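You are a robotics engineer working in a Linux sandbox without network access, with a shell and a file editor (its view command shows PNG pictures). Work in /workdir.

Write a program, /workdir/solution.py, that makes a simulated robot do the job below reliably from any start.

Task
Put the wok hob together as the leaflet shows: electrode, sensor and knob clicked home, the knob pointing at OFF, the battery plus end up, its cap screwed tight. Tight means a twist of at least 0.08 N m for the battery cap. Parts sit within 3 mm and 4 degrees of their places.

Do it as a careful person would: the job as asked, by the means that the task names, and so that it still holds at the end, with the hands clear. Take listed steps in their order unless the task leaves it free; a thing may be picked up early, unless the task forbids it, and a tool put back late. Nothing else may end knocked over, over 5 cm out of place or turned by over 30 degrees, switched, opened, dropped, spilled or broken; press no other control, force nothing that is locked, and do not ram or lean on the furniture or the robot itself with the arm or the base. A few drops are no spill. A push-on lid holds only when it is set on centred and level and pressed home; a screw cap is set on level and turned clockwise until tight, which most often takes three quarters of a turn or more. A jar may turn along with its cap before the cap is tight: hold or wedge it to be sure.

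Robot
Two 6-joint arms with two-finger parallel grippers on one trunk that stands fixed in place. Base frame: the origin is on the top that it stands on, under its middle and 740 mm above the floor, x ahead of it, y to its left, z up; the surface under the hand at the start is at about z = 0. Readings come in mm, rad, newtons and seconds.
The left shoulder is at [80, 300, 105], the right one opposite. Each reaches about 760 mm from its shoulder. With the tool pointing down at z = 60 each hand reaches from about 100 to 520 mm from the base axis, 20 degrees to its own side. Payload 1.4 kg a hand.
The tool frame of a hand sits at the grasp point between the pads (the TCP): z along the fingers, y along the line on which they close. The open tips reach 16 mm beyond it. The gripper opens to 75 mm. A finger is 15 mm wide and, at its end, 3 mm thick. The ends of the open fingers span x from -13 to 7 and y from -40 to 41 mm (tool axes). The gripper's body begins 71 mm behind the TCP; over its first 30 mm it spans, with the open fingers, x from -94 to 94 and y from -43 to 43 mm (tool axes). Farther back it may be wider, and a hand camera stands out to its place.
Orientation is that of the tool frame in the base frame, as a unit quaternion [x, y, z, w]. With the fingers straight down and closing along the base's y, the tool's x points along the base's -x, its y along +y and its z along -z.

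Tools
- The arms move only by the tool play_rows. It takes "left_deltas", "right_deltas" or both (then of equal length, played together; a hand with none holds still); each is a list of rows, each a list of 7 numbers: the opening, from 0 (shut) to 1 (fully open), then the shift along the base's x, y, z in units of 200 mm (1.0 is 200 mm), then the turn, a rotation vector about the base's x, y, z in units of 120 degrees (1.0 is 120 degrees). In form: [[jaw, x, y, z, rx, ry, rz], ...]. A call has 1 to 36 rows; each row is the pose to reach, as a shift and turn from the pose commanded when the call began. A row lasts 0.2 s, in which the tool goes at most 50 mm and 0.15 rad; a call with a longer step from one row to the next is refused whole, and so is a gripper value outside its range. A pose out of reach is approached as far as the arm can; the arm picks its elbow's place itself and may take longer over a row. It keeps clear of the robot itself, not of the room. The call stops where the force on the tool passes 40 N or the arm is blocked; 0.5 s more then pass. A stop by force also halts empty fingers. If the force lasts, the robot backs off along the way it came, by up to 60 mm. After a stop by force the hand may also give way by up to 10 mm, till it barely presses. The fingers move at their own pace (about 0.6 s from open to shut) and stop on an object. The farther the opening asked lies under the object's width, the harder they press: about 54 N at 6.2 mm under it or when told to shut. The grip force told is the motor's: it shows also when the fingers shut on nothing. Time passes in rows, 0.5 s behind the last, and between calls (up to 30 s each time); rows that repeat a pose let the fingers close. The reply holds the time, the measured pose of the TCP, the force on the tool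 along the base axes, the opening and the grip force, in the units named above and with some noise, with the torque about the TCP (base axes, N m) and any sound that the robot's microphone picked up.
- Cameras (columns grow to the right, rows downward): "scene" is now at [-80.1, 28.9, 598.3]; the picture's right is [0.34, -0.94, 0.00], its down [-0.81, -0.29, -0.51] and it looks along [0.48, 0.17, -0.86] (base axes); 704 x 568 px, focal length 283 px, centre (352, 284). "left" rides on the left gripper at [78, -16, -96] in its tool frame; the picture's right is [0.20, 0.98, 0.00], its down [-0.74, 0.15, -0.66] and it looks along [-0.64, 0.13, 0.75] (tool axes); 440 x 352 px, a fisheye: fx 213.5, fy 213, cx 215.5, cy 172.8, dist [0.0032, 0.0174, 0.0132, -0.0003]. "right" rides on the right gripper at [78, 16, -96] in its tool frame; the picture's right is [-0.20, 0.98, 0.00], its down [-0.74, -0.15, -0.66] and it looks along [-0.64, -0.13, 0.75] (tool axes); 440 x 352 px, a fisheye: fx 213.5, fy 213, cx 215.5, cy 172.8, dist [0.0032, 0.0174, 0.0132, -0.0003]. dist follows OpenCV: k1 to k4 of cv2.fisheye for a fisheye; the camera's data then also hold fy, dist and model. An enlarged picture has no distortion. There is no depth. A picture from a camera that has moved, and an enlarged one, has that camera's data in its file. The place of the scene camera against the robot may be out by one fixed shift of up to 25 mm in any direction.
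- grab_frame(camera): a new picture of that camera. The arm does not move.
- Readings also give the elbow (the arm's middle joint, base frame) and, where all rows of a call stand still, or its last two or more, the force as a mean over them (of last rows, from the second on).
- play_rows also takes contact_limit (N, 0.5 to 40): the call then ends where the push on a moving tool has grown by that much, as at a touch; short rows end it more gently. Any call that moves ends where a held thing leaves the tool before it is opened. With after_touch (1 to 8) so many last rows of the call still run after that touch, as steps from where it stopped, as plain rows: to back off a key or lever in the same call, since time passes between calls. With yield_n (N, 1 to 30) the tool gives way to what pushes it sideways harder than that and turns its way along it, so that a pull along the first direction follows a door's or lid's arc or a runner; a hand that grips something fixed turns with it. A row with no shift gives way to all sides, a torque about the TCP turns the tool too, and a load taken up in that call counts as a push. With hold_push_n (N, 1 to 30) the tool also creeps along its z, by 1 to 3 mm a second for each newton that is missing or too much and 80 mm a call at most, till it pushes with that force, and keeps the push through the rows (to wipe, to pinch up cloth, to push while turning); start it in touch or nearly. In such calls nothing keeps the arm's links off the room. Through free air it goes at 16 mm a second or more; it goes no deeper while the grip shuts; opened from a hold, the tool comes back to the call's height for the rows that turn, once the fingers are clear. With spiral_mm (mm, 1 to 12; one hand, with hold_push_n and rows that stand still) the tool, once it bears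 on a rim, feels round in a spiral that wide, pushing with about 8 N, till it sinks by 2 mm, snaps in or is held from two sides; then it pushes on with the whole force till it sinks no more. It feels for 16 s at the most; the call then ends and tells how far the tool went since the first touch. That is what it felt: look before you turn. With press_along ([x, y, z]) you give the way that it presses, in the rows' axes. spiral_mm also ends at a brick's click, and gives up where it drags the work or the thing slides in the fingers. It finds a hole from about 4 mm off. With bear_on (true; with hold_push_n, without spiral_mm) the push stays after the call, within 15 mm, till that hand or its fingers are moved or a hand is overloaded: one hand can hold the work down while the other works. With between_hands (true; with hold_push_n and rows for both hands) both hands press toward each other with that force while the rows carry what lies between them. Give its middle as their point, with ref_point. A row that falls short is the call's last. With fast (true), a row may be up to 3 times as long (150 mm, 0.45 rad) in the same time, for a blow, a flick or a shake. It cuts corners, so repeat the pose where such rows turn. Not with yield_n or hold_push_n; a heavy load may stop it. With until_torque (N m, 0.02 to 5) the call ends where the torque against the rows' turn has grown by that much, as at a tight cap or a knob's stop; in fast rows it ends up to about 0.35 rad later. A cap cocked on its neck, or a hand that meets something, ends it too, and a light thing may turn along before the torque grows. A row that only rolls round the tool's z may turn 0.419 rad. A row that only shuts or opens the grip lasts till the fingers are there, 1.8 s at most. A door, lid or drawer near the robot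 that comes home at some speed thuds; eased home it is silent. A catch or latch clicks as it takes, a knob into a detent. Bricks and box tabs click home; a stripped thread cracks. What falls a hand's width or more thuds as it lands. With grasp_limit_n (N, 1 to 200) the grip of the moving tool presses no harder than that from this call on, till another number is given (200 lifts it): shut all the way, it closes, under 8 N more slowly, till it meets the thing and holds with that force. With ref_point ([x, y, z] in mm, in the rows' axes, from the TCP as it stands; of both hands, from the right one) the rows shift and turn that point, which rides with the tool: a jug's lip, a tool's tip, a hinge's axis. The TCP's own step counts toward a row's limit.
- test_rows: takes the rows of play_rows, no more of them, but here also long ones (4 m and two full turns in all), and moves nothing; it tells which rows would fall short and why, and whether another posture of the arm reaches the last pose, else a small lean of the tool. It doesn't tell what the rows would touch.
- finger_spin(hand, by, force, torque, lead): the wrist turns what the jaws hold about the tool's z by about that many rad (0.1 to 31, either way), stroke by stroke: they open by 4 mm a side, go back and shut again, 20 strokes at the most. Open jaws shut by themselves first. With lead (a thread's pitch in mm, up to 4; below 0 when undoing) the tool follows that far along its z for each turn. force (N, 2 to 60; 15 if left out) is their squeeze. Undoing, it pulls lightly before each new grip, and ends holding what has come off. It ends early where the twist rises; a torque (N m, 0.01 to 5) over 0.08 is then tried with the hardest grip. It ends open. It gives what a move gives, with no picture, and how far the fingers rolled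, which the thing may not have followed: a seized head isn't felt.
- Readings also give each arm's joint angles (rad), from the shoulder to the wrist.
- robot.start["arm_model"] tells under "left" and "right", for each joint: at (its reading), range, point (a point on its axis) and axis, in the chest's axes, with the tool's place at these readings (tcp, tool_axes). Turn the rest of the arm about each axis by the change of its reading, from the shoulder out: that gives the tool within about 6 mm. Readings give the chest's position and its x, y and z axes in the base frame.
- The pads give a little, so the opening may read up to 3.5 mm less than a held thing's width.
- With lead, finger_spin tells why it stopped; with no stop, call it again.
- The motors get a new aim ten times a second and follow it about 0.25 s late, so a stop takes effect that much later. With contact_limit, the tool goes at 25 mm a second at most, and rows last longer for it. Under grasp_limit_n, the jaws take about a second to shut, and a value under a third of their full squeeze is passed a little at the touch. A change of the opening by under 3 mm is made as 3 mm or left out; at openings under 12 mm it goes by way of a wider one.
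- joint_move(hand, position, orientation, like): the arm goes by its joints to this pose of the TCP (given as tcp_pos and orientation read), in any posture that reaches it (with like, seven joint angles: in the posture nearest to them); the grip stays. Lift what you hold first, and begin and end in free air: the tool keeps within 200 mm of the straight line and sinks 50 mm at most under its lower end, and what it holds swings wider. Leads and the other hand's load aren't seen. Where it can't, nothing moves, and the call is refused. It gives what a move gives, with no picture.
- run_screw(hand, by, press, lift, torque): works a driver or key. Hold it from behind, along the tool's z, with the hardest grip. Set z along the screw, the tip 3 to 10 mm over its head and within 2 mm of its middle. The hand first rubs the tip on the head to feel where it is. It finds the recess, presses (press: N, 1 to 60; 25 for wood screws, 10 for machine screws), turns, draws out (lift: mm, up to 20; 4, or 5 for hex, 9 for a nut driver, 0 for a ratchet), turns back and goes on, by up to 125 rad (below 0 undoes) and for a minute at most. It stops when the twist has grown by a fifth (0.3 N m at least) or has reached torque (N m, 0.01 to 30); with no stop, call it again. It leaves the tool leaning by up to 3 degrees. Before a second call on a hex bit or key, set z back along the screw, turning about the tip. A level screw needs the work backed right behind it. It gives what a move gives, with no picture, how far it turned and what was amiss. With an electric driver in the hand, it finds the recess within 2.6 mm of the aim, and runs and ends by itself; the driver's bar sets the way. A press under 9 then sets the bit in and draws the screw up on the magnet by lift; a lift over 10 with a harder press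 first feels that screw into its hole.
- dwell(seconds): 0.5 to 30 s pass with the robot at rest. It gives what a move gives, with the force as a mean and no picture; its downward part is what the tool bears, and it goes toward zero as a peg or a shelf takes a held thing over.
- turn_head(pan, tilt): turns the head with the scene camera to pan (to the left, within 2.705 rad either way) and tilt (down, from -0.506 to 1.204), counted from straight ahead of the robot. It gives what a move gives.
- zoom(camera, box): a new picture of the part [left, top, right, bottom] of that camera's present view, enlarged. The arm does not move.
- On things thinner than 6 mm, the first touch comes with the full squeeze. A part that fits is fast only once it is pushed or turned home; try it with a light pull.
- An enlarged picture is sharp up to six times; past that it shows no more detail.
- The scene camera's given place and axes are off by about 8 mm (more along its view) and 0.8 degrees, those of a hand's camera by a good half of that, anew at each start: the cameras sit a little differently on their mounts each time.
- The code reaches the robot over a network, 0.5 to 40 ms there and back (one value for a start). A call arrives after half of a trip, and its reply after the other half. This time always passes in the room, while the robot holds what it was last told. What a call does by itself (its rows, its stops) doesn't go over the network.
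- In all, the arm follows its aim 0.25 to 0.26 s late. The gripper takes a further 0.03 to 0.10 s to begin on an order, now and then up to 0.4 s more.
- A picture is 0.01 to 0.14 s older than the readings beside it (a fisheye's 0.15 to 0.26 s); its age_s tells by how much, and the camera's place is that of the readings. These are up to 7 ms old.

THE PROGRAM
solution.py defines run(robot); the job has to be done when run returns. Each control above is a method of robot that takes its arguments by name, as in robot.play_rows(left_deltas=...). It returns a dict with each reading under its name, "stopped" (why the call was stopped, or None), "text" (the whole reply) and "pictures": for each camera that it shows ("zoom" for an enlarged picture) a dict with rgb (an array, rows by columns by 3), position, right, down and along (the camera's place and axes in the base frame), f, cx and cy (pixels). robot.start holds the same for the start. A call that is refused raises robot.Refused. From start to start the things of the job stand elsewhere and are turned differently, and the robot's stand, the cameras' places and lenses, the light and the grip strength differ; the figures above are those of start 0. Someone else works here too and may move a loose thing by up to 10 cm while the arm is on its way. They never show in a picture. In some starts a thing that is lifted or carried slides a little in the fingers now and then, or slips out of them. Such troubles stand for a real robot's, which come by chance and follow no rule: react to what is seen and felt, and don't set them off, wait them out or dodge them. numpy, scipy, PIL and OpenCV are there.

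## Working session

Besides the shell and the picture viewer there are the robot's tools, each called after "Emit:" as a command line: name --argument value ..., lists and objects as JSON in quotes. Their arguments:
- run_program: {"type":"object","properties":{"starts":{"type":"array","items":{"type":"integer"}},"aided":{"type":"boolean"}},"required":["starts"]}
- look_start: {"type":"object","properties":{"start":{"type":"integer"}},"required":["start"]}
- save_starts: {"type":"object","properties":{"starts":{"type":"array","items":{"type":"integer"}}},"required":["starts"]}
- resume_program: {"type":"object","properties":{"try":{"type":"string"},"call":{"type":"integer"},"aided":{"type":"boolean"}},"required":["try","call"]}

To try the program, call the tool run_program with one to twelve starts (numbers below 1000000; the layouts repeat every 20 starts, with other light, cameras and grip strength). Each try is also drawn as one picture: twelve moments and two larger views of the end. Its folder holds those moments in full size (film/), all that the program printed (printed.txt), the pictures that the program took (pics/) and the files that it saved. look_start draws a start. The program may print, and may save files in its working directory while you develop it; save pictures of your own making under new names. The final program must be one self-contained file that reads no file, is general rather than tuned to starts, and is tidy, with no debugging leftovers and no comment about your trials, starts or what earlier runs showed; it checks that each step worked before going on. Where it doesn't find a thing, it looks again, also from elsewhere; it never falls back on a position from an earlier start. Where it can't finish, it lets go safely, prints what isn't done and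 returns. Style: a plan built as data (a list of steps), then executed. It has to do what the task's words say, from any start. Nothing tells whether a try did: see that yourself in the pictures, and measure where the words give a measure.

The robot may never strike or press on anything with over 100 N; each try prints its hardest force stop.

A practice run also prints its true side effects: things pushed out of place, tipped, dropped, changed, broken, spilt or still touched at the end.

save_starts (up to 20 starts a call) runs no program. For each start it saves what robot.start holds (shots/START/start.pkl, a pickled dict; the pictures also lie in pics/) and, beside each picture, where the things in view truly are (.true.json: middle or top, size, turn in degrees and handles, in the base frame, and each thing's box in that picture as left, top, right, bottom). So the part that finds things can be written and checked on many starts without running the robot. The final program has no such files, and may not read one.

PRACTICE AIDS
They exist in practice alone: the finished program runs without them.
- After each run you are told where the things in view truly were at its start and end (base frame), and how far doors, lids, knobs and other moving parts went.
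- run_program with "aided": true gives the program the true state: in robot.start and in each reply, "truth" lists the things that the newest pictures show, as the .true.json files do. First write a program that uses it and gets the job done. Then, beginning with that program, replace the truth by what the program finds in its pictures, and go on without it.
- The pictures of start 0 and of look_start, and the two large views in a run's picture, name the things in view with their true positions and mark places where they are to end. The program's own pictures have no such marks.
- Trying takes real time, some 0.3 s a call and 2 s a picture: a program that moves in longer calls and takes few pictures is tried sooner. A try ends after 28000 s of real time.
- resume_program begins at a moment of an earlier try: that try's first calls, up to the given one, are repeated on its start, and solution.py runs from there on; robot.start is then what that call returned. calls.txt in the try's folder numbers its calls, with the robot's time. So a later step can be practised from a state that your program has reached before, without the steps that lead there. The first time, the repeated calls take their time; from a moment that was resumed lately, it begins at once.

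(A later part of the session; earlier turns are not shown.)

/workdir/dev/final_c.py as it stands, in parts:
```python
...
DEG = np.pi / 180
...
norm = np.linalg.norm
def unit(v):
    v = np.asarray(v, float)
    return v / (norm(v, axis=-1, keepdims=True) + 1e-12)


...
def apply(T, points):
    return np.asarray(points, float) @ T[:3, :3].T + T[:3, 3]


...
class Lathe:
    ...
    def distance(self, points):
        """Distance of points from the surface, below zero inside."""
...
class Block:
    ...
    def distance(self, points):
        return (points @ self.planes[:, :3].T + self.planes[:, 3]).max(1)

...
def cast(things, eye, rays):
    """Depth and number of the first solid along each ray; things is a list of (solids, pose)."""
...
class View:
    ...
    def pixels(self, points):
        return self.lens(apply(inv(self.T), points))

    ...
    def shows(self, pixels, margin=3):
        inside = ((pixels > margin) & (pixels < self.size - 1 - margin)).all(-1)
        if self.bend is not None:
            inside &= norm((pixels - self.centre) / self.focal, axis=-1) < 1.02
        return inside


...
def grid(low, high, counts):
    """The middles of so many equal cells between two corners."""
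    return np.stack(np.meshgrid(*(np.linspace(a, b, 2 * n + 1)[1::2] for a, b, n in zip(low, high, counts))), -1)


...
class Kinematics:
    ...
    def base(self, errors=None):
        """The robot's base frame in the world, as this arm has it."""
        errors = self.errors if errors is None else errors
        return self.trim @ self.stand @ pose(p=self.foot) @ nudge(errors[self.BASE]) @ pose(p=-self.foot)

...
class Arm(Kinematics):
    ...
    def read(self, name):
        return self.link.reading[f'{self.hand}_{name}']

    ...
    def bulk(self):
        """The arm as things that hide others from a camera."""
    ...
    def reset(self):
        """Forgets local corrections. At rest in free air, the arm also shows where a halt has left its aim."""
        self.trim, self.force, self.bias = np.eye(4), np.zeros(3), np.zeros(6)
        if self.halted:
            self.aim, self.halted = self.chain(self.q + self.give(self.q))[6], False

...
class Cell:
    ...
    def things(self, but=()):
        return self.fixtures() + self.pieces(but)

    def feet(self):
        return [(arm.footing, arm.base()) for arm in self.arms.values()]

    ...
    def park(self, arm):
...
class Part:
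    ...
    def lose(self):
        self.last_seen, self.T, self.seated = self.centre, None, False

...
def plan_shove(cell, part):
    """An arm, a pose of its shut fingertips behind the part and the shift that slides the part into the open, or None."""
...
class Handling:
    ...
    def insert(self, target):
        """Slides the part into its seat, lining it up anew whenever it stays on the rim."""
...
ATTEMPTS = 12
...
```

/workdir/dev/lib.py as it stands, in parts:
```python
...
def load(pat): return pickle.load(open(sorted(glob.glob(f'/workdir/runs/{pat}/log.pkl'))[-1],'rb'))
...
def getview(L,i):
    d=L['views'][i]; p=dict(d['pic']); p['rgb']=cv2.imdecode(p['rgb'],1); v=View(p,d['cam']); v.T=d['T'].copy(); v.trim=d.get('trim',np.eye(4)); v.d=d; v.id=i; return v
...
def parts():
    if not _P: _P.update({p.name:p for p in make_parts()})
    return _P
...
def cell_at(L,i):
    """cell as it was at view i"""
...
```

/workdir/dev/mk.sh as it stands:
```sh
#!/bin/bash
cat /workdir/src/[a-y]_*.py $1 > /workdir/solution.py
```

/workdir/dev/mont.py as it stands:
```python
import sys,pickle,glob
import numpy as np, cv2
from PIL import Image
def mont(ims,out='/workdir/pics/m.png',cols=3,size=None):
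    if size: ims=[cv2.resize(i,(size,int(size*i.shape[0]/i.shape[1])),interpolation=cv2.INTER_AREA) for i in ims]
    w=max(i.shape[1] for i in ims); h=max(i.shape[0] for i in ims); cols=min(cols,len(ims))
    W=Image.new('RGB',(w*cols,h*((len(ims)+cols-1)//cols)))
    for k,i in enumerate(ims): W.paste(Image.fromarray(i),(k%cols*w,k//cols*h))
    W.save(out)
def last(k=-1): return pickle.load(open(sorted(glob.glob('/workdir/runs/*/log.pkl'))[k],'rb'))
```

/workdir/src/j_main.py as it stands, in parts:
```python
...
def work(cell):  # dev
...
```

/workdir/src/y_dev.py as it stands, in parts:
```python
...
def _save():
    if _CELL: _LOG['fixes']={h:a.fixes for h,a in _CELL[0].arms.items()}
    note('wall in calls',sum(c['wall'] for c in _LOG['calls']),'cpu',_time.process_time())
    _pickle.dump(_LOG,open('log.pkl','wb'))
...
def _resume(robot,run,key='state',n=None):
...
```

```bash
cd /workdir; sed -n 140,200p runs/044_start175/calls.txt | tr '\n' ';'; echo; grep -nE 'STATE|PUT|cost|found' runs/045_start175/notes.txt | head -40; cat src/g_look.py
```

```text
140 176.1 s play_rows;141 177.4 s play_rows;142 179.5 s play_rows;143 180.3 s play_rows;144 181.4 s play_rows;145 182.3 s play_rows;146 183.2 s play_rows;147 183.9 s play_rows;148 183.9 s zoom;149 184.0 s zoom;150 184.0 s zoom;151 184.3 s zoom;152 184.4 s zoom;153 184.4 s zoom;154 198.2 s play_rows;155 202.9 s play_rows;156 202.9 s zoom;157 202.9 s zoom;158 203.5 s zoom;159 203.6 s zoom;160 203.6 s zoom;161 204.1 s zoom;162 204.2 s zoom;163 204.2 s zoom;164 204.2 s zoom;165 209.4 s play_rows;166 209.4 s zoom;167 209.4 s zoom;168 209.5 s zoom;169 209.5 s zoom;170 209.6 s zoom;171 209.6 s zoom;172 209.6 s zoom;173 209.7 s zoom;174 209.7 s zoom;175 209.8 s zoom;176 209.8 s zoom;177 209.8 s zoom;178 209.9 s zoom;179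 209.9 s zoom;180 210.0 s zoom;181 237.5 s play_rows;182 237.5 s zoom;183 237.6 s zoom;184 237.6 s zoom;185 237.6 s zoom;186 241.5 s play_rows;187 245.9 s play_rows;188 246.0 s zoom;189 246.0 s zoom;190 246.0 s zoom;191 246.1 s zoom;192 250.5 s play_rows;193 255.8 s play_rows;194 255.8 s zoom;195 255.8 s zoom;196 255.9 s zoom;197 255.9 s zoom;198 261.0 s play_rows;199 265.9 s play_rows;200 265.9 s zoom;
19:[80s c66 v46] found wok stand 0 0.87 [ 60.77 301.86  48.99] 0.09 true None
20:[81s c66 v46] found burner head 0 1.11 [  92.24 -205.26   31.95] 0.17 true None
21:[81s c66 v46] found ring cover 0 1.12 [ -35.7  -338.52   19.29] 0.13 true None
22:[81s c66 v46] found flame ring 0 1.11 [  92.57 -338.54   19.09] 0.09 true None
23:[81s c66 v46] found battery 0 1.00 [-197.79 -404.69   25.21] 1.37 true None
24:[81s c66 v46] found collar 0 1.13 [-92.01 274.98  16.55] 179.89 true None
25:[82s c66 v46] found knob 0 0.98 [-209.04  204.03   13.46] 0.35 true None
26:[83s c66 v46] found crown cover 0 1.03 [-211.06 -244.21    7.98] 0.23 true None
27:[83s c66 v46] found crown 0 1.15 [-184.93 -156.99   10.99] 0.44 true None
28:[83s c66 v46] found battery cap 0 0.98 [-148.03  359.8    24.67] 0.42 true None
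29:[83s c66 v46] found sensor 0 0.95 [-171.25 -310.96    6.49] 90.20 true None
30:[83s c66 v46] found electrode 0 0.86 [ -94.58 -248.96   18.68] 93.02 true None
31:[83s c66 v46] STATE
37:[99s c69 v49] electrode cost 13.53 [('R', 84, 12.4, -1.0, [-235.0, -142.0, 6.0]), ('R', 60, 12.4, 0.9, '')]
49:[123s c82 v55] electrode cost 14.17 [('R', 84, 12.4, 0.0, [-235.0, -142.0, 6.0]), ('R', 60, 12.4, 0.9, '')]
60:[144s c98 v59] PUT electrode [281.38 -89.17  89.83   0.  ] None
61:[144s c98 v59] STATE
64:[163s c121 v81] found battery 0 1.00 [-197.95 -404.42   25.58] 1.40 true None
65:[164s c121 v81] electrode cost 6.13 [('L', -45, 12.4, 3.4, '')]
102:[226s c168 v94] PUT electrode [0.31 0.01 1.66 0.  ] None
103:[226s c168 v94] STATE
108:[234s c171 v97] sensor cost 10.28 [('R', 92, 13, -1.5, [-63.0, -187.0, 18.0]), ('R', 68, 13, 1.2, '')]
131:[277s c213 v109] PUT sensor [163.33 -78.03  90.12   0.  ] None
132:[277s c213 v109] STATE
134:[279s c216 v112] sensor cost 4.02 [('R', 68, 13, 0.9, '')]
169:[364s c280 v128] PUT sensor [0.27 1.29 0.07 0.  ] None
170:[364s c280 v128] STATE
172:[367s c283 v131] sensor cost 0.70 [('R', 23, 6, 0.0, '')]
185:[395s c304 v137] PUT sensor [0.09 0.16 0.16 0.  ] None
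186:[395s c304 v137] STATE
188:[398s c307 v140] burner head cost 1.29 [('R', 30, 32, 0.7, '')]
221:[452s c373 v154] PUT burner head [ 0.34 -0.01  0.14  0.  ] None
222:[452s c373 v154] STATE
225:[456s c377 v158] flame ring cost 2.79 [('R', 23, 13.8, 2.1, '')]
251:[504s c431 v170] PUT flame ring [ 0.76 -0.13  0.07  0.  ] None
252:[504s c431 v170] STATE
256:[507s c435 v174] ring cover cost 1.75 [('R', 30, 20.8, 1.1, '')]
290:[560s c500 v188] PUT ring cover [ 2.36 -0.04  0.06  0.  ] None
291:[560s c500 v188] STATE
295:[563s c504 v192] ring cover cost 1.79 [('R', 30, 20.8, 1.1, '')]
# ---------------------------------------------------------------- measuring parts

@dataclass
class Finding:
    """Where a part is, how well the pictures bear that out, and the cameras' poses that go with it."""
    T: np.ndarray
    share: float        # of its outline that the pictures show
    lack: float         # the share that they ought to show and don't; both are small for a hidden part
    evidence: float
    cameras: dict


def measure(cell, part, views, T, doubt, reach=3.0):
    """Fits a part, about T give or take doubt (mm, degrees), together with the cameras, to the views."""
    cameras = {view.camera: view for view in views}
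    names = list(cameras)
    prior = block_diag(np.diag((np.array(doubt) * np.repeat([1, DEG], 3)) ** 2), *map(cell.camera_doubt, names))
    about = pose(p=apply(T, part.middle))
    fixed = cell.things([p for p in cell.parts.values() if p is part or not p.seated])
    loose = cell.pieces([p for p in cell.parts.values() if p is part or p.seated])

    def at(x):
        return about @ nudge(x) @ inv(about) @ T

    def eye(view, x):
        return inv(view.trim) @ view.T @ nudge(x[6 + 6 * names.index(view.camera):])

    def sight(view, solids, where, weight):
        def blockers(x):
            C = inv(eye(view, x))
            return [(s, C @ P) for s, P in fixed + loose + [(part.solids, at(x))] if s is not solids] + [
                (s, inv(view.T) @ P) for s, P in view.robot]

        return Sight(view, solids, lambda x: inv(eye(view, x)) @ where(x), blockers, weight,
                     view.focal[0] / norm(about[:3, 3] - view.T[:3, 3]))

    sights = [sight(view, part.solids, at, 1.0) for view in views]
    sights += [sight(view, solids, lambda x, P=P: P, 0.5) for view in views for solids, P in fixed]
    start = np.concatenate([np.zeros(6)] + [gap(WORLD, inv(v.T) @ v.trim @ v.T) for v in cameras.values()])
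    fit = fit_edges(sights, prior, start, np.geomspace(reach, 0.3, 3 + int(np.log2(reach))))
    borne, count, evidence = (values[:len(views)].sum() for values in (fit.borne, fit.counts, fit.evidence))
    found = Finding(at(fit.x), borne / (count + 8), (count - borne) / (count + 8), evidence,
                    {view.camera: eye(view, fit.x) for view in views})
    note('measure', part.name, [v.id for v in views], found.share, fit.borne[:len(views)], fit.counts[:len(views)], 'x', fit.x[:3], fit.x[3:6] / DEG, 'cam', fit.x[6:9])  # dev
    for v in views:  # dev
        if found.share > _LOG['views'][v.id].get('share', -1): _LOG['views'][v.id].update(share=found.share, fitT=found.cameras[v.camera], fit=(part.name, found.T))  # dev
    return found


SURE_SHARE, LEAST_SHARE = 0.75, 0.52


def observe(cell, arm, part, guesses, doubt, also=(), least=LEAST_SHARE):
    """Measures a part with the hand's and the head's camera, beginning with each guess till one fits; None if none does.

    The pictures take in the points also, and the hob where it is near enough to steer by.
    The arm is told how far its camera turned out to be from where it was read."""
    points = np.vstack([apply(guesses[0], part.hull), *also])
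    views = [cell.look(arm.hand, points, 8), cell.look('scene', points, 15)]
    if part.reach < 40 and distance([(HOB, cell.hob)], points, 60).min() < 60:
        views.append(cell.look(arm.hand, points, 200))
    views = [view for view in views if view]

    def starts():
        yield from guesses
        for T, view in itertools.product(guesses, views):
            C, middle = inv(view.T), apply(T, part.middle)
            trace = Trace(view, part.solids, C @ T, [(s, C @ P) for s, P in view.robot + cell.things([part])])
            far = norm(middle - view.T[:3, 3])
            for shift in trace.slides(9 * view.focal[0] / far) if len(trace.at) > 30 else ():
                shift = view.T[:3, 3] + far * view.rays(view.pixels(middle) + shift) - middle
                if norm(shift) > 0.7:
                    yield moved(T, shift)

    best = Finding(None, 0.0, 0.0, 0.0, {})
    for T in starts() if views else ():
        best = max(best, measure(cell, part, views, T, doubt), key=lambda found: found.share)
        if best.share > SURE_SHARE:
            break
    if best.share < least:
        return None
    if part.pivot and not part.fast and arm.load is None:
        over = measure(cell, part, views, best.T @ pose(rot(X * np.pi), 2 * part.pivot * Z), (2, 2, 2, 4, 4, 4))
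        best = over if over.evidence > best.evidence + 20 else best
    if arm.hand in best.cameras:
        arm.trim = best.cameras[arm.hand] @ inv(cell.camera_pose(arm.hand)) @ arm.trim
    return best.T


def lacking(cell, part, view=None):
    """The share of a part's outline that the head camera misses where the part is thought to be."""
    view = view or cell.look('scene', apply(part.T, part.hull), 15)
    return measure(cell, part, [view], part.T, (0.7, 0.7, 0.3, 1, 1, 1.5), 2).lack if view else 0.0
```

```bash
cd /workdir/dev; cat > rs2.py <<'E'
def run(robot):
    cell,S=_resume(robot,'045_start175','states',168)
    for a in cell.arms.values():
        a.halted=True; a.jaw=a.opening; a.reset()
    cell.parts['sensor'].lose()
    global PLAN, ATTEMPTS
    PLAN=PLAN[:2]; ATTEMPTS=int(open('/workdir/dev/attempts.txt').read())
    try: work(cell)
    finally: _save()
    for arm in cell.arms.values():
        with suppress(Trouble): cell.park(arm)
    print([s.part for s in PLAN if not cell.parts[s.part].seated])
E
echo 3 > attempts.txt; ./mk.sh rs2.py; cat lib.py | head -60; cat sh2.py; sed -n 1,74p ../src/b_shapes.py
```

```text
import glob,os,pickle,time
for _f in sorted(glob.glob('/workdir/src/[a-y]_*.py')): exec(compile(open(_f).read(),_f,'exec'))
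from mont import mont
np.set_printoptions(precision=2,suppress=True,linewidth=200)
def load(pat): return pickle.load(open(sorted(glob.glob(f'/workdir/runs/{pat}/log.pkl'))[-1],'rb'))
def overlay(view,things,up=1,crop=None,blockers=(),col=(0,255,0)):
    im=cv2.resize(view.rgb.astype(np.uint8),None,fx=up,fy=up,interpolation=cv2.INTER_CUBIC)
    C=inv(view.T); al=[(s,C@T) for s,T in list(things)+list(blockers)]
    for s,T in things:
        t=Trace(view,s,C@T,al,spacing=4)
        if not len(t.at): continue
        ok=t.support()
        for (u,v),o in zip((t.at+.5)*up-.5,ok):
            u,v=int(round(u)),int(round(v)); im[v:v+1+(up>1),u:u+1+(up>1)]=col if o else (255,0,255)
    if crop is not None: im=im[int(crop[1]*up):int(crop[3]*up),int(crop[0]*up):int(crop[2]*up)]
    return im
def getview(L,i):
    d=L['views'][i]; p=dict(d['pic']); p['rgb']=cv2.imdecode(p['rgb'],1); v=View(p,d['cam']); v.T=d['T'].copy(); v.trim=d.get('trim',np.eye(4)); v.d=d; v.id=i; return v
def img(L,i): return cv2.imdecode(L['views'][i]['pic']['rgb'],1)
def upright(v,im=None):
    im=v.rgb.astype(np.uint8) if im is None else im
    c=v.T[:3,3]+150*v.rays(v.size/2); d=v.pixels(c+Z)-v.pixels(c); a=np.degrees(np.arctan2(d[0],-d[1])); h,w=im.shape[:2]
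    return cv2.warpAffine(im,cv2.getRotationMatrix2D((w/2,h/2),a,1),(w,h))
def ortho(v,o,ex,ey,xr,yr,s=5,step=10):
    xs=np.arange(xr[0],xr[1],1/s); ys=np.arange(yr[1],yr[0],-1/s)
    P=o+xs[None,:,None]*ex+ys[:,None,None]*ey
    im=sample(v.rgb,v.pixels(P)); im=(255*(im/255)**.7).astype(np.uint8); g=im.copy()
    for x in range(int(np.ceil(xr[0]/step))*step,xr[1],step): cv2.line(g,(int((x-xr[0])*s),0),(int((x-xr[0])*s),9999),(0,255,255),1)
    for y in range(int(np.ceil(yr[0]/step))*step,yr[1],step): cv2.line(g,(0,int((yr[1]-y)*s)),(9999,int((yr[1]-y)*s)),(0,255,255),1)
    im=cv2.addWeighted(im,.75,g,.25,0)
    for x in range(int(np.ceil(xr[0]/step))*step,xr[1],step): cv2.putText(im,str(x),(int((x-xr[0])*s)+1,10),0,.33,(255,255,0))
    for y in range(int(np.ceil(yr[0]/step))*step,yr[1],step): cv2.putText(im,str(y),(0,int((yr[1]-y)*s)-1),0,.33,(255,255,0))
    return im
_P={}
def parts():
    if not _P: _P.update({p.name:p for p in make_parts()})
    return _P
def show(L,ids,size=400,cols=4,gamma=.7,over=True,up=True):
    ims=[]
    for i in ids:
        v=getview(L,i); th=[]
        if 'fit' in v.d and over: v.T=v.d['fitT']; th=[(parts()[v.d['fit'][0]].solids,v.d['fit'][1]),(HOB,WORLD)]
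        im=overlay(v,th); im=(255*(im/255)**gamma).astype(np.uint8)
        if v.camera!='scene' and up and v.bend is None: im=upright(v,im)
        if v.camera=='scene': im=im[:,68:636]
        im=cv2.resize(im,(size,size*im.shape[0]//im.shape[1]),interpolation=cv2.INTER_AREA); cv2.putText(im,str(i),(2,14),0,.5,(255,255,0)); ims.append(im)
    mont(ims,cols=cols)
class Fake: pass
def cell_at(L,i):
    """cell as it was at view i"""
    r=Fake(); r.start=L['start']; c=Cell(r); d=L['views'][i]
    c.link.reading=[x['r'] for x in L['calls'][:d['call']] if 'left_tcp_pos' in x['r']][-1]
    for h,a in c.arms.items():
        a.errors,a.stand=d['arms'][h]['errors'],d['arms'][h]['stand']; a.trim=d['arms'][h]['tool']@inv(a.tool)
    st=[S for n,S in L.get('states',{}).items() if n<=d['call']]
    if st:
        S=st[-1]; c.wood=S['wood']; c.lenses['scene'].T=S['scene']
        for h,a in c.arms.items(): a.spread=S['arms'][h]['spread']
        for k,(T,ls,se) in S['parts'].items(): c.parts[k].seated=se
    for k,T in d['parts'].items(): c.parts[k].T=T
from lib import *
import sys,lib
ims=[]; lib.mont=lambda i,cols: ims.extend(i)
size,cols=map(int,sys.argv[1:3])
for run,ids in zip(sys.argv[3::2],sys.argv[4::2]): show(load(run),eval(ids),size)
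mont(ims,cols=cols)
# ---------------------------------------------------------------- the hob, its parts and the gripper
# The world frame is the hob's: on the table under the middle of the case, x toward its back, y to the left.

WORLD = np.eye(4)
CASE_TOP = 72
BURNER, SPINDLE, WELL = (35.25, 0), (-100, -75), (-100, 75)
WHITE_SOCKET, BRASS_SOCKET = (-10.8, 44.05), (-10.8, -44.05)


def tube(inner, outer, low, high, paint, at=(0, 0), bevel=0.0):
    top = [(outer, high - bevel), (outer - bevel, high)] if bevel else [(outer, high)]
    top += [(inner + bevel, high), (inner, high - bevel)] if bevel and inner else [(inner, high)]
    return Lathe([(inner, low), (outer, low), *top], paint, at)


def ring(inner, outer, high, paint, bevel=0.6):
    top = tube(inner, outer, 0, high, paint, bevel=bevel).outline[2:]
    return Lathe([(inner, 0), (outer - bevel, 0), (outer, bevel), *top], paint)


HOB = [box((-138, 138), (-125, 125), (26.2, 72), 'cream'),
       tube(0, 83.2, 72, 78, 'steel', BURNER, 3.2),
       tube(15.4, 23, 78, 92, 'steel', BURNER, 0.6),
       tube(3.7, 8, 78, 88, 'white', WHITE_SOCKET, 0.6),
       tube(4.7, 8, 78, 88, 'brass', BRASS_SOCKET, 0.6),
       tube(0, 4, 72, 94, 'brass', SPINDLE, 1),
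       tube(7.7, 10.75, 72, 83, 'black', WELL, 0.6)]
BOARD = [box((-154.7, 155), (-400, 400), (0, 11.7), 'wood'), box((-143, -107), (-385, -235), (12, 26), 'wood')]
UNDER_BOARD = [box((-154.7, 155), (-400, 400), (-60, 12), None)]
HOLDER_HOLES = ((-125, -255, 17), (-125, -310, 17), (-125, -365, 12))
KEEP_CLEAR = [box((225, 600), (-900, 900), (0, 290), None), box((340, 600), (-1200, 1200), (0, 900), None),
              box((-150, 170), (-640, -400), (0, 82), None), box((-110, 130), (-620, -415), (0, 120), None),
              box((-115, 170), (455, 640), (0, 45), None), box((-250, 400), (630, 1100), (0, 90), None)]

ELECTRODE = [Lathe([(0, 0), (2.5, 0), (3.5, 1), (3.5, 9), (6.2, 9), (6.2, 25), (4, 29), (0, 29)], 'white'),
             tube(0, 1.2, 29, 35, 'steel', bevel=0.7)]
SENSOR = [Lathe([(0, 0), (3.5, 0), (4.5, 1), (4.5, 9), (6.5, 9), (6.5, 22), (0, 22)], 'brass'),
          Lathe([(0, 22), (3, 22), (3, 31), (1, 37), (0, 37)], 'copper')]
BURNER_HEAD = [Lathe([(0, 0), (13.5, 0), (15, 1.5), (15, 13.3), (48, 13.3), (48, 18.3), (34.2, 18.3), (34.2, 20.3),
                      (32, 22.5), (0, 22.5)], 'steel'), tube(10.4, 16, 22.5, 39.8, 'steel')]
FLAME_RING = [ring(35, 48.1, 14.1, 'brass')]
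RING_COVER = [Lathe([(30, 0), (33.5, 0), (34.4, 0.9), (34.4, 6.8), (50, 6.8), (50, 13.9), (49.6, 14.4), (30.5, 14.4),
                     (30, 13.9)], 'black')]
CROWN = [Lathe([(0, 0), (8.5, 0), (10, 1.5), (10, 10), (19, 10), (19, 21.4), (18.4, 22), (13, 22), (12.4, 21.4),
                (12.4, 13.7), (0, 13.7)], 'brass')]
CROWN_COVER = [Lathe([(0, 0), (10.5, 0), (12, 1.5), (12, 7), (21, 7), (21, 14), (17, 16), (0, 16)], 'black')]
COLLAR = [ring(4.5, 24, 8.9, 'red')]
BATTERY = [tube(0, 7, 0, 37, 'green'), tube(6.9, 7, 37, 49.3, 'copper'), tube(0, 6.9, 37, 49.3, 'green'),
           tube(0, 2.7, 49.3, 50.5, 'steel')]
KNOB = [Lathe([(0, 0), (18.4, 0), (19, 0.6), (19, 11.7), (16, 15.1), (0, 15.1)], 'black'),
        rounded_box((-16.5, 16.5), (-5.55, 5.55), (8, 26.7), 'black', 2.15),
        box((0, 15.15), (-2.6, 2.6), (22, 26.95), 'white')]
CAP = [Lathe([(11.2, 0), (14.4, 0), (15.1, 0.7), (15.1, 21.8), (11.2, 21.8)], 'black'),
       tube(0, 15, 21.8, 25.1, 'black', bevel=1)]
WOK_STAND = [tube(85, 93, 0, 13.5, 'black')] + [
    box(radii, (-3.15, 3.15), heights, 'black', pose(rot(Z * angle * DEG)))
    for angle in (45, 135, 225, 315) for radii, heights in (((86, 93.4), (13.5, 61.8)), ((40.2, 93.4), (61.8, 73.7)))]

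# A finger's cross-sections along the tool's z: z, span in x, span in y from the pad outward.
FINGER_SECTIONS = ((15.7, (-6.5, 5), (0, 2)), (-15, (-34, 5), (0, 6.5)), (-30, (-50, 5), (1, 13)),
                   (-53, (-90, 5), (3, 23.5)), (-68, (-92, 5), (3, 23.5)))
FINGER = [Block([(x, y, z) for z, xs, ys in pair for x in xs for y in ys], 'black')
          for pair in zip(FINGER_SECTIONS, FINGER_SECTIONS[1:])]
PALM = [box((-94, 7), (-48, 48), (-97, -66), 'black'), tube(0, 31, -195, -97, 'black', (-44, 0))]
CAMERA_CASE = box((-14, 14), (-14, 14), (-29, -1), 'black')
MAST_FOOT = tube(0, 62, -20, 20, 'black', (20, 0))
PAD = np.array([-0.5, 0, 10.0])     # the middle of a fingertip's pad in the tool's frame
FULL_OPENING = 75.0


def finger_poses(opening):
    return pose(p=Y * opening / 2), pose(np.diag([1, -1, 1]), -Y * opening / 2)
```

Emit:
resume_program --try "044_start175" --call 165

```text
start 175: the program ran to its end; ended at 670 s after 367 calls; force stops 0; side effects: none; picture: runs/046_start175/film.png
truly, at the start (base frame, mm): burner head middle [464.0, -225.0, 32.0], turned -90.0 degrees; flame ring middle [464.0, -358.0, 19.0], turned -90.0 degrees; ring cover middle [336.0, -358.0, 19.0], turned -90.0 degrees; inner flame crown middle [187.0, -177.0, 11.0], turned 70.0 degrees; inner flame cover middle [161.0, -264.0, 8.0], turned -31.0 degrees; wok stand middle [433.0, 282.0, 49.0], turned -94.0 degrees; knob collar middle [280.0, 255.0, 17.0], turned 120.0 degrees; spark electrode middle [278.0, -269.0, 18.0], turned -178.0 degrees; flame sensor middle [201.0, -331.0, 7.0], turned 62.0 degrees; hob knob middle [163.0, 184.0, 13.0], turned 14.0 degrees; battery cap middle [224.0, 340.0, 25.0], turned -103.0 degrees; wok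 hob leaflet middle [641.0, -255.0, 133.0], turned -90.0 degrees; checked tea towel middle [405.0, 520.0, 21.0], its own corners [[261.0, 520.0, 1.0], [417.0, 456.0, 1.0], [503.0, 584.0, 1.0], [368.0, 563.0, 4.0]], 22% lying open; orange t-shirt middle [368.0, -528.0, 36.0], its own corners (two of the hem, then the upper outer ends) [[372.0, -607.0, 5.0], [364.0, -535.0, 5.0], [466.0, -479.0, 5.0], [291.0, -583.0, 5.0]], the middle of its top edge [391.0, -444.0, 9.0], 21% lying open; gas rail leaflet middle [641.0, 215.0, 133.0], turned -90.0 degrees; washing basket middle [377.0, -531.0, 40.0], turned 0.0 degrees
truly, at the end (base frame, mm): burner head middle [464.0, -225.0, 32.0], turned -90.0 degrees; flame ring middle [464.0, -358.0, 19.0], turned -90.0 degrees; ring cover middle [336.0, -358.0, 19.0], turned -90.0 degrees; inner flame crown middle [187.0, -177.0, 11.0], turned 70.0 degrees; inner flame cover middle [161.0, -264.0, 8.0], turned -31.0 degrees; wok stand middle [433.0, 282.0, 49.0], turned -94.0 degrees; knob collar middle [280.0, 255.0, 17.0], turned 120.0 degrees; hob battery middle [174.0, -424.0, 25.0], turned -30.0 degrees; spark electrode middle [361.0, 24.0, 97.0], turned 62.0 degrees; hob knob middle [163.0, 184.0, 13.0], turned 14.0 degrees; battery cap middle [224.0, 340.0, 25.0], turned -103.0 degrees; orange t-shirt middle [368.0, -528.0, 36.0], its own corners (two of the hem, then the upper outer ends) [[372.0, -607.0, 5.0], [364.0, -535.0, 5.0], [466.0, -479.0, 5.0], [291.0, -583.0, 5.0]], the middle of its top edge [391.0, -444.0, 9.0], 21% lying open; checked tea towel middle [405.0, 520.0, 21.0], its own corners [[261.0, 520.0, 1.0], [417.0, 456.0, 1.0], [503.0, 584.0, 1.0], [368.0, 563.0, 4.0]], 22% lying open; washing basket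 middle [377.0, -531.0, 40.0], turned 0.0 degrees
sensor: the right arm was halted: out of reach, approached as far as the arm can: row 1 (row 1: the arm would meet the robot's body; short by 7.0 mm and 0.0 rad)
sensor: the right arm was halted: out of reach, approached as far as the arm can: row 1 (row 1: the arm would meet the robot's body; short by 4.0 mm and 0.017 rad)
sensor: the right arm was halted: out of reach, approached as far as the arm can: row 2 (row 2: the arm would meet the robot's body; short by 10.0 mm and 0.0 rad)
['sensor']
```

```bash
cd /workdir; cp dev/final_c.py solution.py; cut -c1-230 runs/046_start175/notes.txt
```

```text
[182s c1 v0] STATE
[183s c2 v1] HOB 0.99 [ 0.05 -0.87  0.   -0.   -0.   -0.1 ]
[263s c51 v42] found sensor 2 0.77 [-229.78 -341.47    6.49] 90.53 true None
[267s c51 v42] squeeze left 13 -1.96
[268s c51 v42] squeeze right 13 -1.02
[268s c51 v42] squeeze right 37 -0.16
[271s c51 v42] sensor cost 18.07 [('R', 69, 37, 6.5, [-50.0, -182.0, 18.0]), ('R', 68, 13, 1.2, '')]
[279s c54 v44] measure sensor [42, 43] 0.70 [132.  28.] [149.   72.6] x [-0.9   0.27  0.39] [ 0.14  0.63 -0.11] cam [-0.51 -1.31  0.76]
[280s c54 v44] measure sensor [42, 43] 0.76 [133.  44.] [149.  75.] x [-0.98  1.85 -0.24] [ 0.15  0.65 -0.06] cam [-1.44 -0.97  1.36]
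[280s c54 v44] true None [-232.03 -341.26    6.49]
[287s c66 v44] settle 12 [-1.83  1.35 -1.09] [0.35 0.41 0.63]
[288s c68 v46] measure sensor [44, 45] 0.78 [149.  44.] [166.  73.] x [-0.23  0.34  0.46] [0.02 0.06 0.1 ] cam [-1.54 -1.22  0.93]
[288s c68 v46] true None [-232.26 -340.92    6.95]
[295s c80 v46] settle 12 [-2.01  1.5  -0.96] [0.37 0.42 0.54]
[296s c81 v46]    > play_rows None ["right hand out of reach, approached as far as the arm can: row 1 (row 1: the arm would meet the robot's body; short by 7.0 mm and 0.0 rad)"]
[298s c85 v46] settle 0 [ 3.15 -2.55  2.88] [-0.51 -0.79 -0.52]
[299s c87 v48] measure sensor [46, 47] 0.77 [127.  46.] [141.  75.] x [-0.25  0.47  0.72] [-0.04 -0.18  0.02] cam [-1.44 -1.08  1.38]
[299s c87 v48] PUT sensor [370.16 -89.83  89.98   0.  ] None
[299s c87 v48] TROUBLE the right arm was halted: out of reach, approached as far as the arm can: row 1 (row 1: the arm would meet the robot's body; short by 7.0 mm and 0.0 rad)
[299s c87 v48] STATE
[300s c88 v49] HOB 0.98 [ 0.05 -0.86  0.   -0.   -0.   -0.1 ]
[302s c90 v51] GONE sensor [-232.51 -340.46    7.67] None
[451s c187 v129] found sensor 0 0.94 [-233.24 -342.31    6.5 ] 90.28 true None
[455s c187 v129] squeeze left 13 -2.16
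[455s c187 v129] squeeze right 13 -1.03
[456s c187 v129] squeeze right 37 -0.28
[459s c187 v129] sensor cost 18.78 [('R', 79, 37, 7.2, [-50.0, -182.0, 18.0]), ('R', 68, 13, 1.2, '')]
[467s c191 v131] measure sensor [129, 130] 0.79 [136.  45.] [146.  75.] x [1.05 1.21 0.28] [ 0.07  0.31 -0.32] cam [-1.86 -1.32  1.03]
[467s c191 v131] true None [-232.19 -341.09    6.78]
[470s c197 v131] settle 5 [-0.43  0.12  0.48] [-0.03  0.23  0.35]
[471s c199 v133] measure sensor [131, 132] 0.75 [147.  40.] [166.  74.] x [-0.12  0.3   0.28] [0.01 0.05 0.01] cam [-1.97 -1.33  0.94]
[471s c199 v133] true None [-232.31 -340.79    7.06]
[472s c200 v133] settle 0 [-0.26  0.5   0.64] [-0.01  0.31  0.37]
[473s c202 v133]    > play_rows None ["right hand out of reach, approached as far as the arm can: row 1 (row 1: the arm would meet the robot's body; short by 4.0 mm and 0.017 rad)"]
[476s c207 v133] settle 1 [ 2.51 -1.16  3.23] [ 0.12 -0.5  -0.23]
[477s c209 v135] measure sensor [133, 134] 0.77 [134.  43.] [146.  75.] x [0.27 0.89 0.18] [-0.03 -0.12 -0.51] cam [-1.44 -1.08  0.94]
[477s c209 v135] PUT sensor [369.43 -90.26  90.04   0.  ] None
[477s c209 v135] TROUBLE the right arm was halted: out of reach, approached as far as the arm can: row 1 (row 1: the arm would meet the robot's body; short by 4.0 mm and 0.017 rad)
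[477s c209 v135] STATE
[477s c210 v136] HOB 0.99 [ 0.05 -0.86  0.   -0.   -0.   -0.1 ]
[479s c212 v138] GONE sensor [-232.04 -339.9     7.24] None
[619s c309 v216] found sensor 0 0.95 [-232.82 -341.47    6.5 ] 90.24 true None
[623s c309 v216] squeeze left 13 -1.71
[624s c309 v216] squeeze right 13 -1.21
[624s c309 v216] squeeze right 37 -0.41
[627s c309 v216] sensor cost 19.55 [('R', 93, 37, 8.0, [-50.0, -182.0, 18.0]), ('R', 68, 13, 1.2, '')]
[637s c313 v218] measure sensor [216, 217] 0.78 [141.  41.] [151.  74.] x [1.05 1.11 0.09] [ 0.15  0.65 -0.3 ] cam [-1.74 -1.24  0.92]
[637s c313 v218] true None [-231.78 -340.36    6.59]
[639s c316 v218] settle 2 [ 0.07  0.6  -0.52] [ 0.09 -0.11 -0.21]
[640s c318 v220] measure sensor [218, 219] 0.75 [144.  41.] [165.  73.] x [-0.1   0.21  0.17] [-0.06 -0.25  0.2 ] cam [-1.91 -1.06  0.94]
[640s c318 v220] true None [-231.88 -340.15    6.77]
[640s c319 v220] settle 0 [-0.09  0.5   0.56] [0.19 0.06 0.06]
[641s c320 v220]    > play_rows None ["right hand out of reach, approached as far as the arm can: row 2 (row 2: the arm would meet the robot's body; short by 10.0 mm and 0.0 rad)"]
[643s c324 v220] settle 0 [ 0.99 -2.52  1.2 ] [-0.89  0.2   0.03]
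[644s c326 v222] measure sensor [220, 221] 0.73 [123.  42.] [144.  75.] x [-0.24  0.44  0.7 ] [0.01 0.05 0.01] cam [-1.85 -0.98  1.63]
[645s c326 v222] measure sensor [220, 221] 0.73 [123.  42.] [144.  75.] x [0.56 0.43 0.98] [0.01 0.05 0.01] cam [-1.84 -0.98  1.64]
[645s c326 v222] PUT sensor [369.32 -90.04  89.78   0.  ] None
[645s c326 v222] TROUBLE the right arm was halted: out of reach, approached as far as the arm can: row 2 (row 2: the arm would meet the robot's body; short by 10.0 mm and 0.0 rad)
[645s c326 v222] STATE
[645s c327 v223] HOB 0.99 [ 0.05 -0.86  0.   -0.   -0.   -0.1 ]
[647s c329 v225] GONE sensor [-232.12 -339.71    7.46] None
[710s c366 v256] wall in calls 369.99 cpu 165.73
```

```bash
cd /workdir/dev; sed -n 60,80p lib.py; cat > t175.py <<'E'
from lib import *
L=load('046_start175'); c=cell_at(L,51)
p=c.parts['sensor']; p.T=L['views'][47]['parts']['sensor']
print(p.centre, p.T[:3,2], apply(c.arms['right'].base(),c.arms['right'].foot), c.arms['right'].errors[6:12]/DEG, c.arms['right'].low, c.arms['right'].high)
t=time.time(); r=plan_shove(c,p); print(time.time()-t, r)
E
python t175.py; python sh2.py 400 3 046_start175 '42,43,46,47,50,51'
```

```text
    for k,T in d['parts'].items(): c.parts[k].T=T
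    return c
def view_at(L,c,i):
    v=getview(L,i); v.robot=[t for a in c.arms.values() for t in a.bulk()]; _LOG['views']=L['views']; return v
[-232.26 -340.92    6.95] [-0.98  0.22  0.  ] [-332.96 -284.37    0.72] [ 0.36 -0.66 -0.03 -4.87  0.13  2.41] [-2.58 -1.54  0.03 -1.54  0.03 -2.06] [3.02 2.06 3.05 1.54 3.11 2.06]
[1s c0 v0] SHOVE sensor left [ -0. -55.   0.] -9.01
[3s c0 v0] SHOVE sensor right [ -0. -55.   0.] 0.88
1.88533353805542 (<lib.Arm object at 0x7f60ad807750>, array([[   0.08,   -0.81,   -0.58, -226.8 ],
       [  -1.  ,   -0.07,   -0.04, -324.12],
       [  -0.01,    0.58,   -0.82,   17.86],
       [   0.  ,    0.  ,    0.  ,    1.  ]]), array([ -0., -55.,   0.]))
```

View /workdir/pics/m.png

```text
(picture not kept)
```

```bash
cd /workdir; for f in runs/0[3-4]*/notes.txt; do if grep -qE 'squeeze|SHOVE' $f; then echo "== $f"; grep -E 'squeeze|SHOVE|TROUBLE|PUT| cost ' $f | awk '/squeeze|SHOVE/{k=4} k>0{print; k--}' | sed -E 's/^\[[^]]*\] //' | cut -c1-90 | awk '/squeeze/{if($4>-0.6)print; next} /SHOVE/{if($NF>-0.45)print; next} / cost /{next} {print}' | head -14; fi; done; grep -c GONE runs/04[1-3]*/notes.txt | tr '\n' ' '
```

```text
== runs/030_start93/notes.txt
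SHOVE knob left [ -0. -25.   0.] -0.38
SHOVE knob left [ 0. 25.  0.] -0.27
TROUBLE no hold brings the knob to its seat
SHOVE knob left [ -0. -25.   0.] -0.34
TROUBLE no hold brings the knob to its seat
TROUBLE no hold brings the knob to its seat
== runs/034_start130/notes.txt
squeeze left 42 0.42
squeeze right 42 0.22
PUT crown cover [ 327.86 -124.82    0.28    0.  ] None
== runs/034_start133/notes.txt
squeeze left 12.40 0.20
squeeze left 35 0.55
squeeze right 12.40 -0.17
squeeze right 35 0.85
PUT electrode [233.95 -89.32  90.03   0.  ] None
squeeze left 38 0.56
squeeze right 38 0.28
PUT knob [ 273.47  -69.71    0.26 -179.84] None
== runs/034_start135/notes.txt
squeeze left 35 -0.04
squeeze right 12.40 0.90
squeeze right 35 0.77
PUT electrode [235.77 -90.05  89.88   0.  ] None
squeeze left 13 0.17
squeeze right 13 0.94
PUT sensor [159.66 -78.03  90.14   0.  ] None
== runs/034_start136/notes.txt
squeeze left 13 0.43
squeeze right 13 0.68
squeeze right 37 0.16
PUT sensor [234.01 -77.69  89.83   0.  ] None
== runs/034_start137/notes.txt
squeeze left 13 -0.51
squeeze right 13 0.27
squeeze right 37 -0.54
PUT sensor [233.76 -77.76  89.66   0.  ] None
== runs/034_start138/notes.txt
squeeze left 12.40 0.60
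squeeze left 35 0.84
squeeze right 12.40 0.70
squeeze right 35 0.95
PUT electrode [243.17 -89.31  90.15   0.  ] None
squeeze left 42 0.31
squeeze right 42 0.40
PUT crown cover [ 220.83 -112.34    0.2     0.  ] None
== runs/041_start131/notes.txt
squeeze left 12.40 0.67
squeeze left 35 0.27
squeeze right 12.40 0.37
squeeze right 35 0.91
PUT electrode [277.63 -89.76  89.79   0.  ] None
== runs/041_start142/notes.txt
squeeze left 13 -0.09
squeeze right 37 0.83
PUT sensor [173.51 -77.93  90.1    0.  ] None
squeeze left 42 0.13
squeeze right 42 -0.34
PUT crown cover [ 423.57 -124.33    0.17    0.  ] None
TROUBLE the fingers do not get down around the crown cover
== runs/041_start144/notes.txt
squeeze left 37 0.94
squeeze right 37 0.45
PUT sensor [288.27 -89.82  90.16   0.  ] None
== runs/041_start147/notes.txt
squeeze left 42 0.19
squeeze right 42 0.10
PUT crown cover [ 298.27 -123.35    0.31    0.  ] None
== runs/041_start148/notes.txt
squeeze left 13 0.89
squeeze left 37 0.46
squeeze right 13 0.28
squeeze right 37 0.85
PUT sensor [159.24 -78.2   89.78   0.  ] None
== runs/042_start151/notes.txt
squeeze left 12.40 0.64
squeeze left 35 0.22
squeeze right 12.40 0.73
squeeze right 35 0.87
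PUT electrode [251.7  -78.01  90.2    0.  ] None
== runs/042_start153/notes.txt
squeeze left 12.40 0.34
squeeze left 35 0.56
squeeze right 12.40 -0.23
squeeze right 35 0.86
PUT electrode [235.26 -88.96  89.97   0.  ] None
squeeze left 38 0.47
squeeze right 38 0.10
PUT knob [ 74.93  -8.36   0.41 -29.97] None
== runs/042_start155/notes.txt
squeeze left 35 -0.18
squeeze right 12.40 0.85
squeeze right 35 0.78
PUT electrode [255.66 -89.6   90.08   0.  ] None
squeeze left 13 0.27
squeeze right 13 0.91
PUT sensor [160.78 -78.33  90.07   0.  ] None
== runs/042_start156/notes.txt
squeeze left 13 0.71
squeeze right 13 0.73
squeeze right 37 0.16
PUT sensor [235.36 -78.43  89.99   0.  ] None
== runs/042_start157/notes.txt
squeeze left 13 -0.51
squeeze right 13 -0.09
squeeze right 37 -0.51
PUT sensor [233.38 -77.11  89.99   0.  ] None
== runs/042_start158/notes.txt
squeeze left 12.40 0.82
squeeze left 35 0.82
squeeze right 12.40 0.68
squeeze right 35 0.94
PUT electrode [242.95 -89.14  89.91   0.  ] None
squeeze left 42 0.24
squeeze right 42 0.37
PUT crown cover [ 221.11 -111.98    0.15    0.  ] None
== runs/043_start162/notes.txt
squeeze left 13 -0.01
squeeze right 13 -0.57
squeeze right 37 0.84
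PUT sensor [173.25 -77.47  90.14   0.  ] None
== runs/043_start164/notes.txt
squeeze left 13 -0.28
squeeze left 37 0.92
squeeze right 37 0.54
PUT sensor [287.8  -88.99  90.17   0.  ] None
== runs/043_start167/notes.txt
squeeze left 42 0.26
squeeze right 42 0.22
PUT crown cover [ 221.15 -112.28    0.27    0.  ] None
== runs/043_start168/notes.txt
squeeze left 13 0.81
squeeze left 37 0.53
squeeze right 13 0.34
squeeze right 37 0.79
PUT sensor [304.19 -90.84  89.81   0.  ] None
== runs/043_start169/notes.txt
squeeze left 42 -0.01
squeeze right 42 0.33
PUT crown cover [ 220.91 -112.54    0.14    0.  ] None
== runs/045_start175/notes.txt
squeeze left 35 -0.12
squeeze right 12.40 0.83
squeeze right 35 0.81
PUT electrode [281.38 -89.17  89.83   0.  ] None
squeeze left 13 0.24
squeeze right 13 0.92
PUT sensor [163.33 -78.03  90.12   0.  ] None
== runs/046_start175/notes.txt
squeeze right 37 -0.16
PUT sensor [370.16 -89.83  89.98   0.  ] None
TROUBLE the right arm was halted: out of reach, approached as far as the arm can: row 1 (r
squeeze right 37 -0.28
PUT sensor [369.43 -90.26  90.04   0.  ] None
TROUBLE the right arm was halted: out of reach, approached as far as the arm can: row 1 (r
squeeze right 37 -0.41
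PUT sensor [369.32 -90.04  89.78   0.  ] None
TROUBLE the right arm was halted: out of reach, approached as far as the arm can: row 2 (r
runs/041_start121/notes.txt:0 runs/041_start131/notes.txt:0 runs/041_start140/notes.txt:1 runs/041_start141/notes.txt:0 runs/041_start142/notes.txt:0 runs/041_start143/notes.txt:0 runs/041_start144/notes.txt:0 runs/041_start145/notes.txt:0 runs/041_start146/notes.txt:0 runs/041_start147/notes.txt:0 runs/041_start148/notes.txt:0 runs/041_start149/notes.txt:0 runs/042_start150/notes.txt:0 runs/042_start151/notes.txt:0 runs/042_start152/notes.txt:0 runs/042_start153/notes.txt:0 runs/042_start154/notes.txt:0 runs/042_start155/notes.txt:3 runs/042_start156/notes.txt:0 runs/042_start157/notes.txt:0 runs/042_start158/notes.txt:0 runs/042_start159/notes.txt:0 runs/043_start160/notes.txt:1 runs/043_start161/notes.txt:0 runs/043_start162/notes.txt:0 runs/043_start163/notes.txt:0 runs/043_start164/notes.txt:0 runs/043_start165/notes.txt:0 runs/043_start166/notes.txt:0 runs/043_start167/notes.txt:0 runs/043_start168/notes.txt:0 runs/043_start169/notes.txt:0 
```

```bash
cd /workdir/dev; python - <<'E'
from lib import *
L=load('046_start175')
P=np.array([-232.,-341,7])
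ims=[]
for i,d in enumerate(L['views'][:130]):
    if d['cam']=='scene': continue
    v=getview(L,i); px=v.pixels(P)
    if v.shows(px[None])[0] and d['T'][2,3]>200:
        print(i,d['cam'],d['T'][:3,3],px)
        im=v.rgb.astype(np.uint8).copy(); cv2.circle(im,tuple(int(x) for x in px),45,(255,0,255),1); im=cv2.resize(im,(300,300)); cv2.putText(im,str(i),(2,14),0,.5,(255,255,0)); ims.append(im)
mont(ims,cols=4)
c=cell_at(L,17)
points = np.insert(grid((-300, -410), (150, 450), (18, 34)).reshape(-1, 2), 2, 14, axis=1)
eye, parked = c.lenses['scene'].T[:3, 3], [thing for arm in c.arms.values() for thing in arm.bulk()]
ok=distance(c.things() + parked + c.feet(), points + 20 * Z, 20) > 12
hidden = cast(c.things() + parked, eye, unit(points - eye))[0] < norm(points - eye, axis=1)
M=np.where(~ok,'#',np.where(hidden,'h','.')); M[norm(points-P,axis=1).argmin()]='S' if hidden[norm(points-P,axis=1).argmin()] else 's'
for r in M.reshape(34,18).T[::-1]: print(''.join(r[::-1]))
E
```

```text
22 right [-246.2  -197.88  241.55] [147.3  359.93]
40 right [-126.88 -276.93  290.69] [260.38 399.32]
70 right [-273.02 -188.38  240.82] [172.68 405.23]
101 right [-273.13 -189.23  240.77] [173.65 405.36]
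125 right [-145.02 -371.75  255.16] [286.57 408.4 ]
127 right [-145.02 -371.75  255.16] [292.   145.41]
...######...###########.###h..###.
..##....#...###########.####.#..#.
..#......#..###########.####.#..#.
.h#...h..#..###########.####.####.
..#....h.#..###########..##....#..
..##....#...###########.......###.
...##..##...###########......####.
.....##.....###########......#..##
............###########......####.
......hh....###########.......##..
......h.....###########....######.
..h##.......###########....######.
...#..............................
.......................#h........#
.........##................h.....#
hhhh...........................Shh
hhhhh.........................hhhh
hhh####.....................###h##
```

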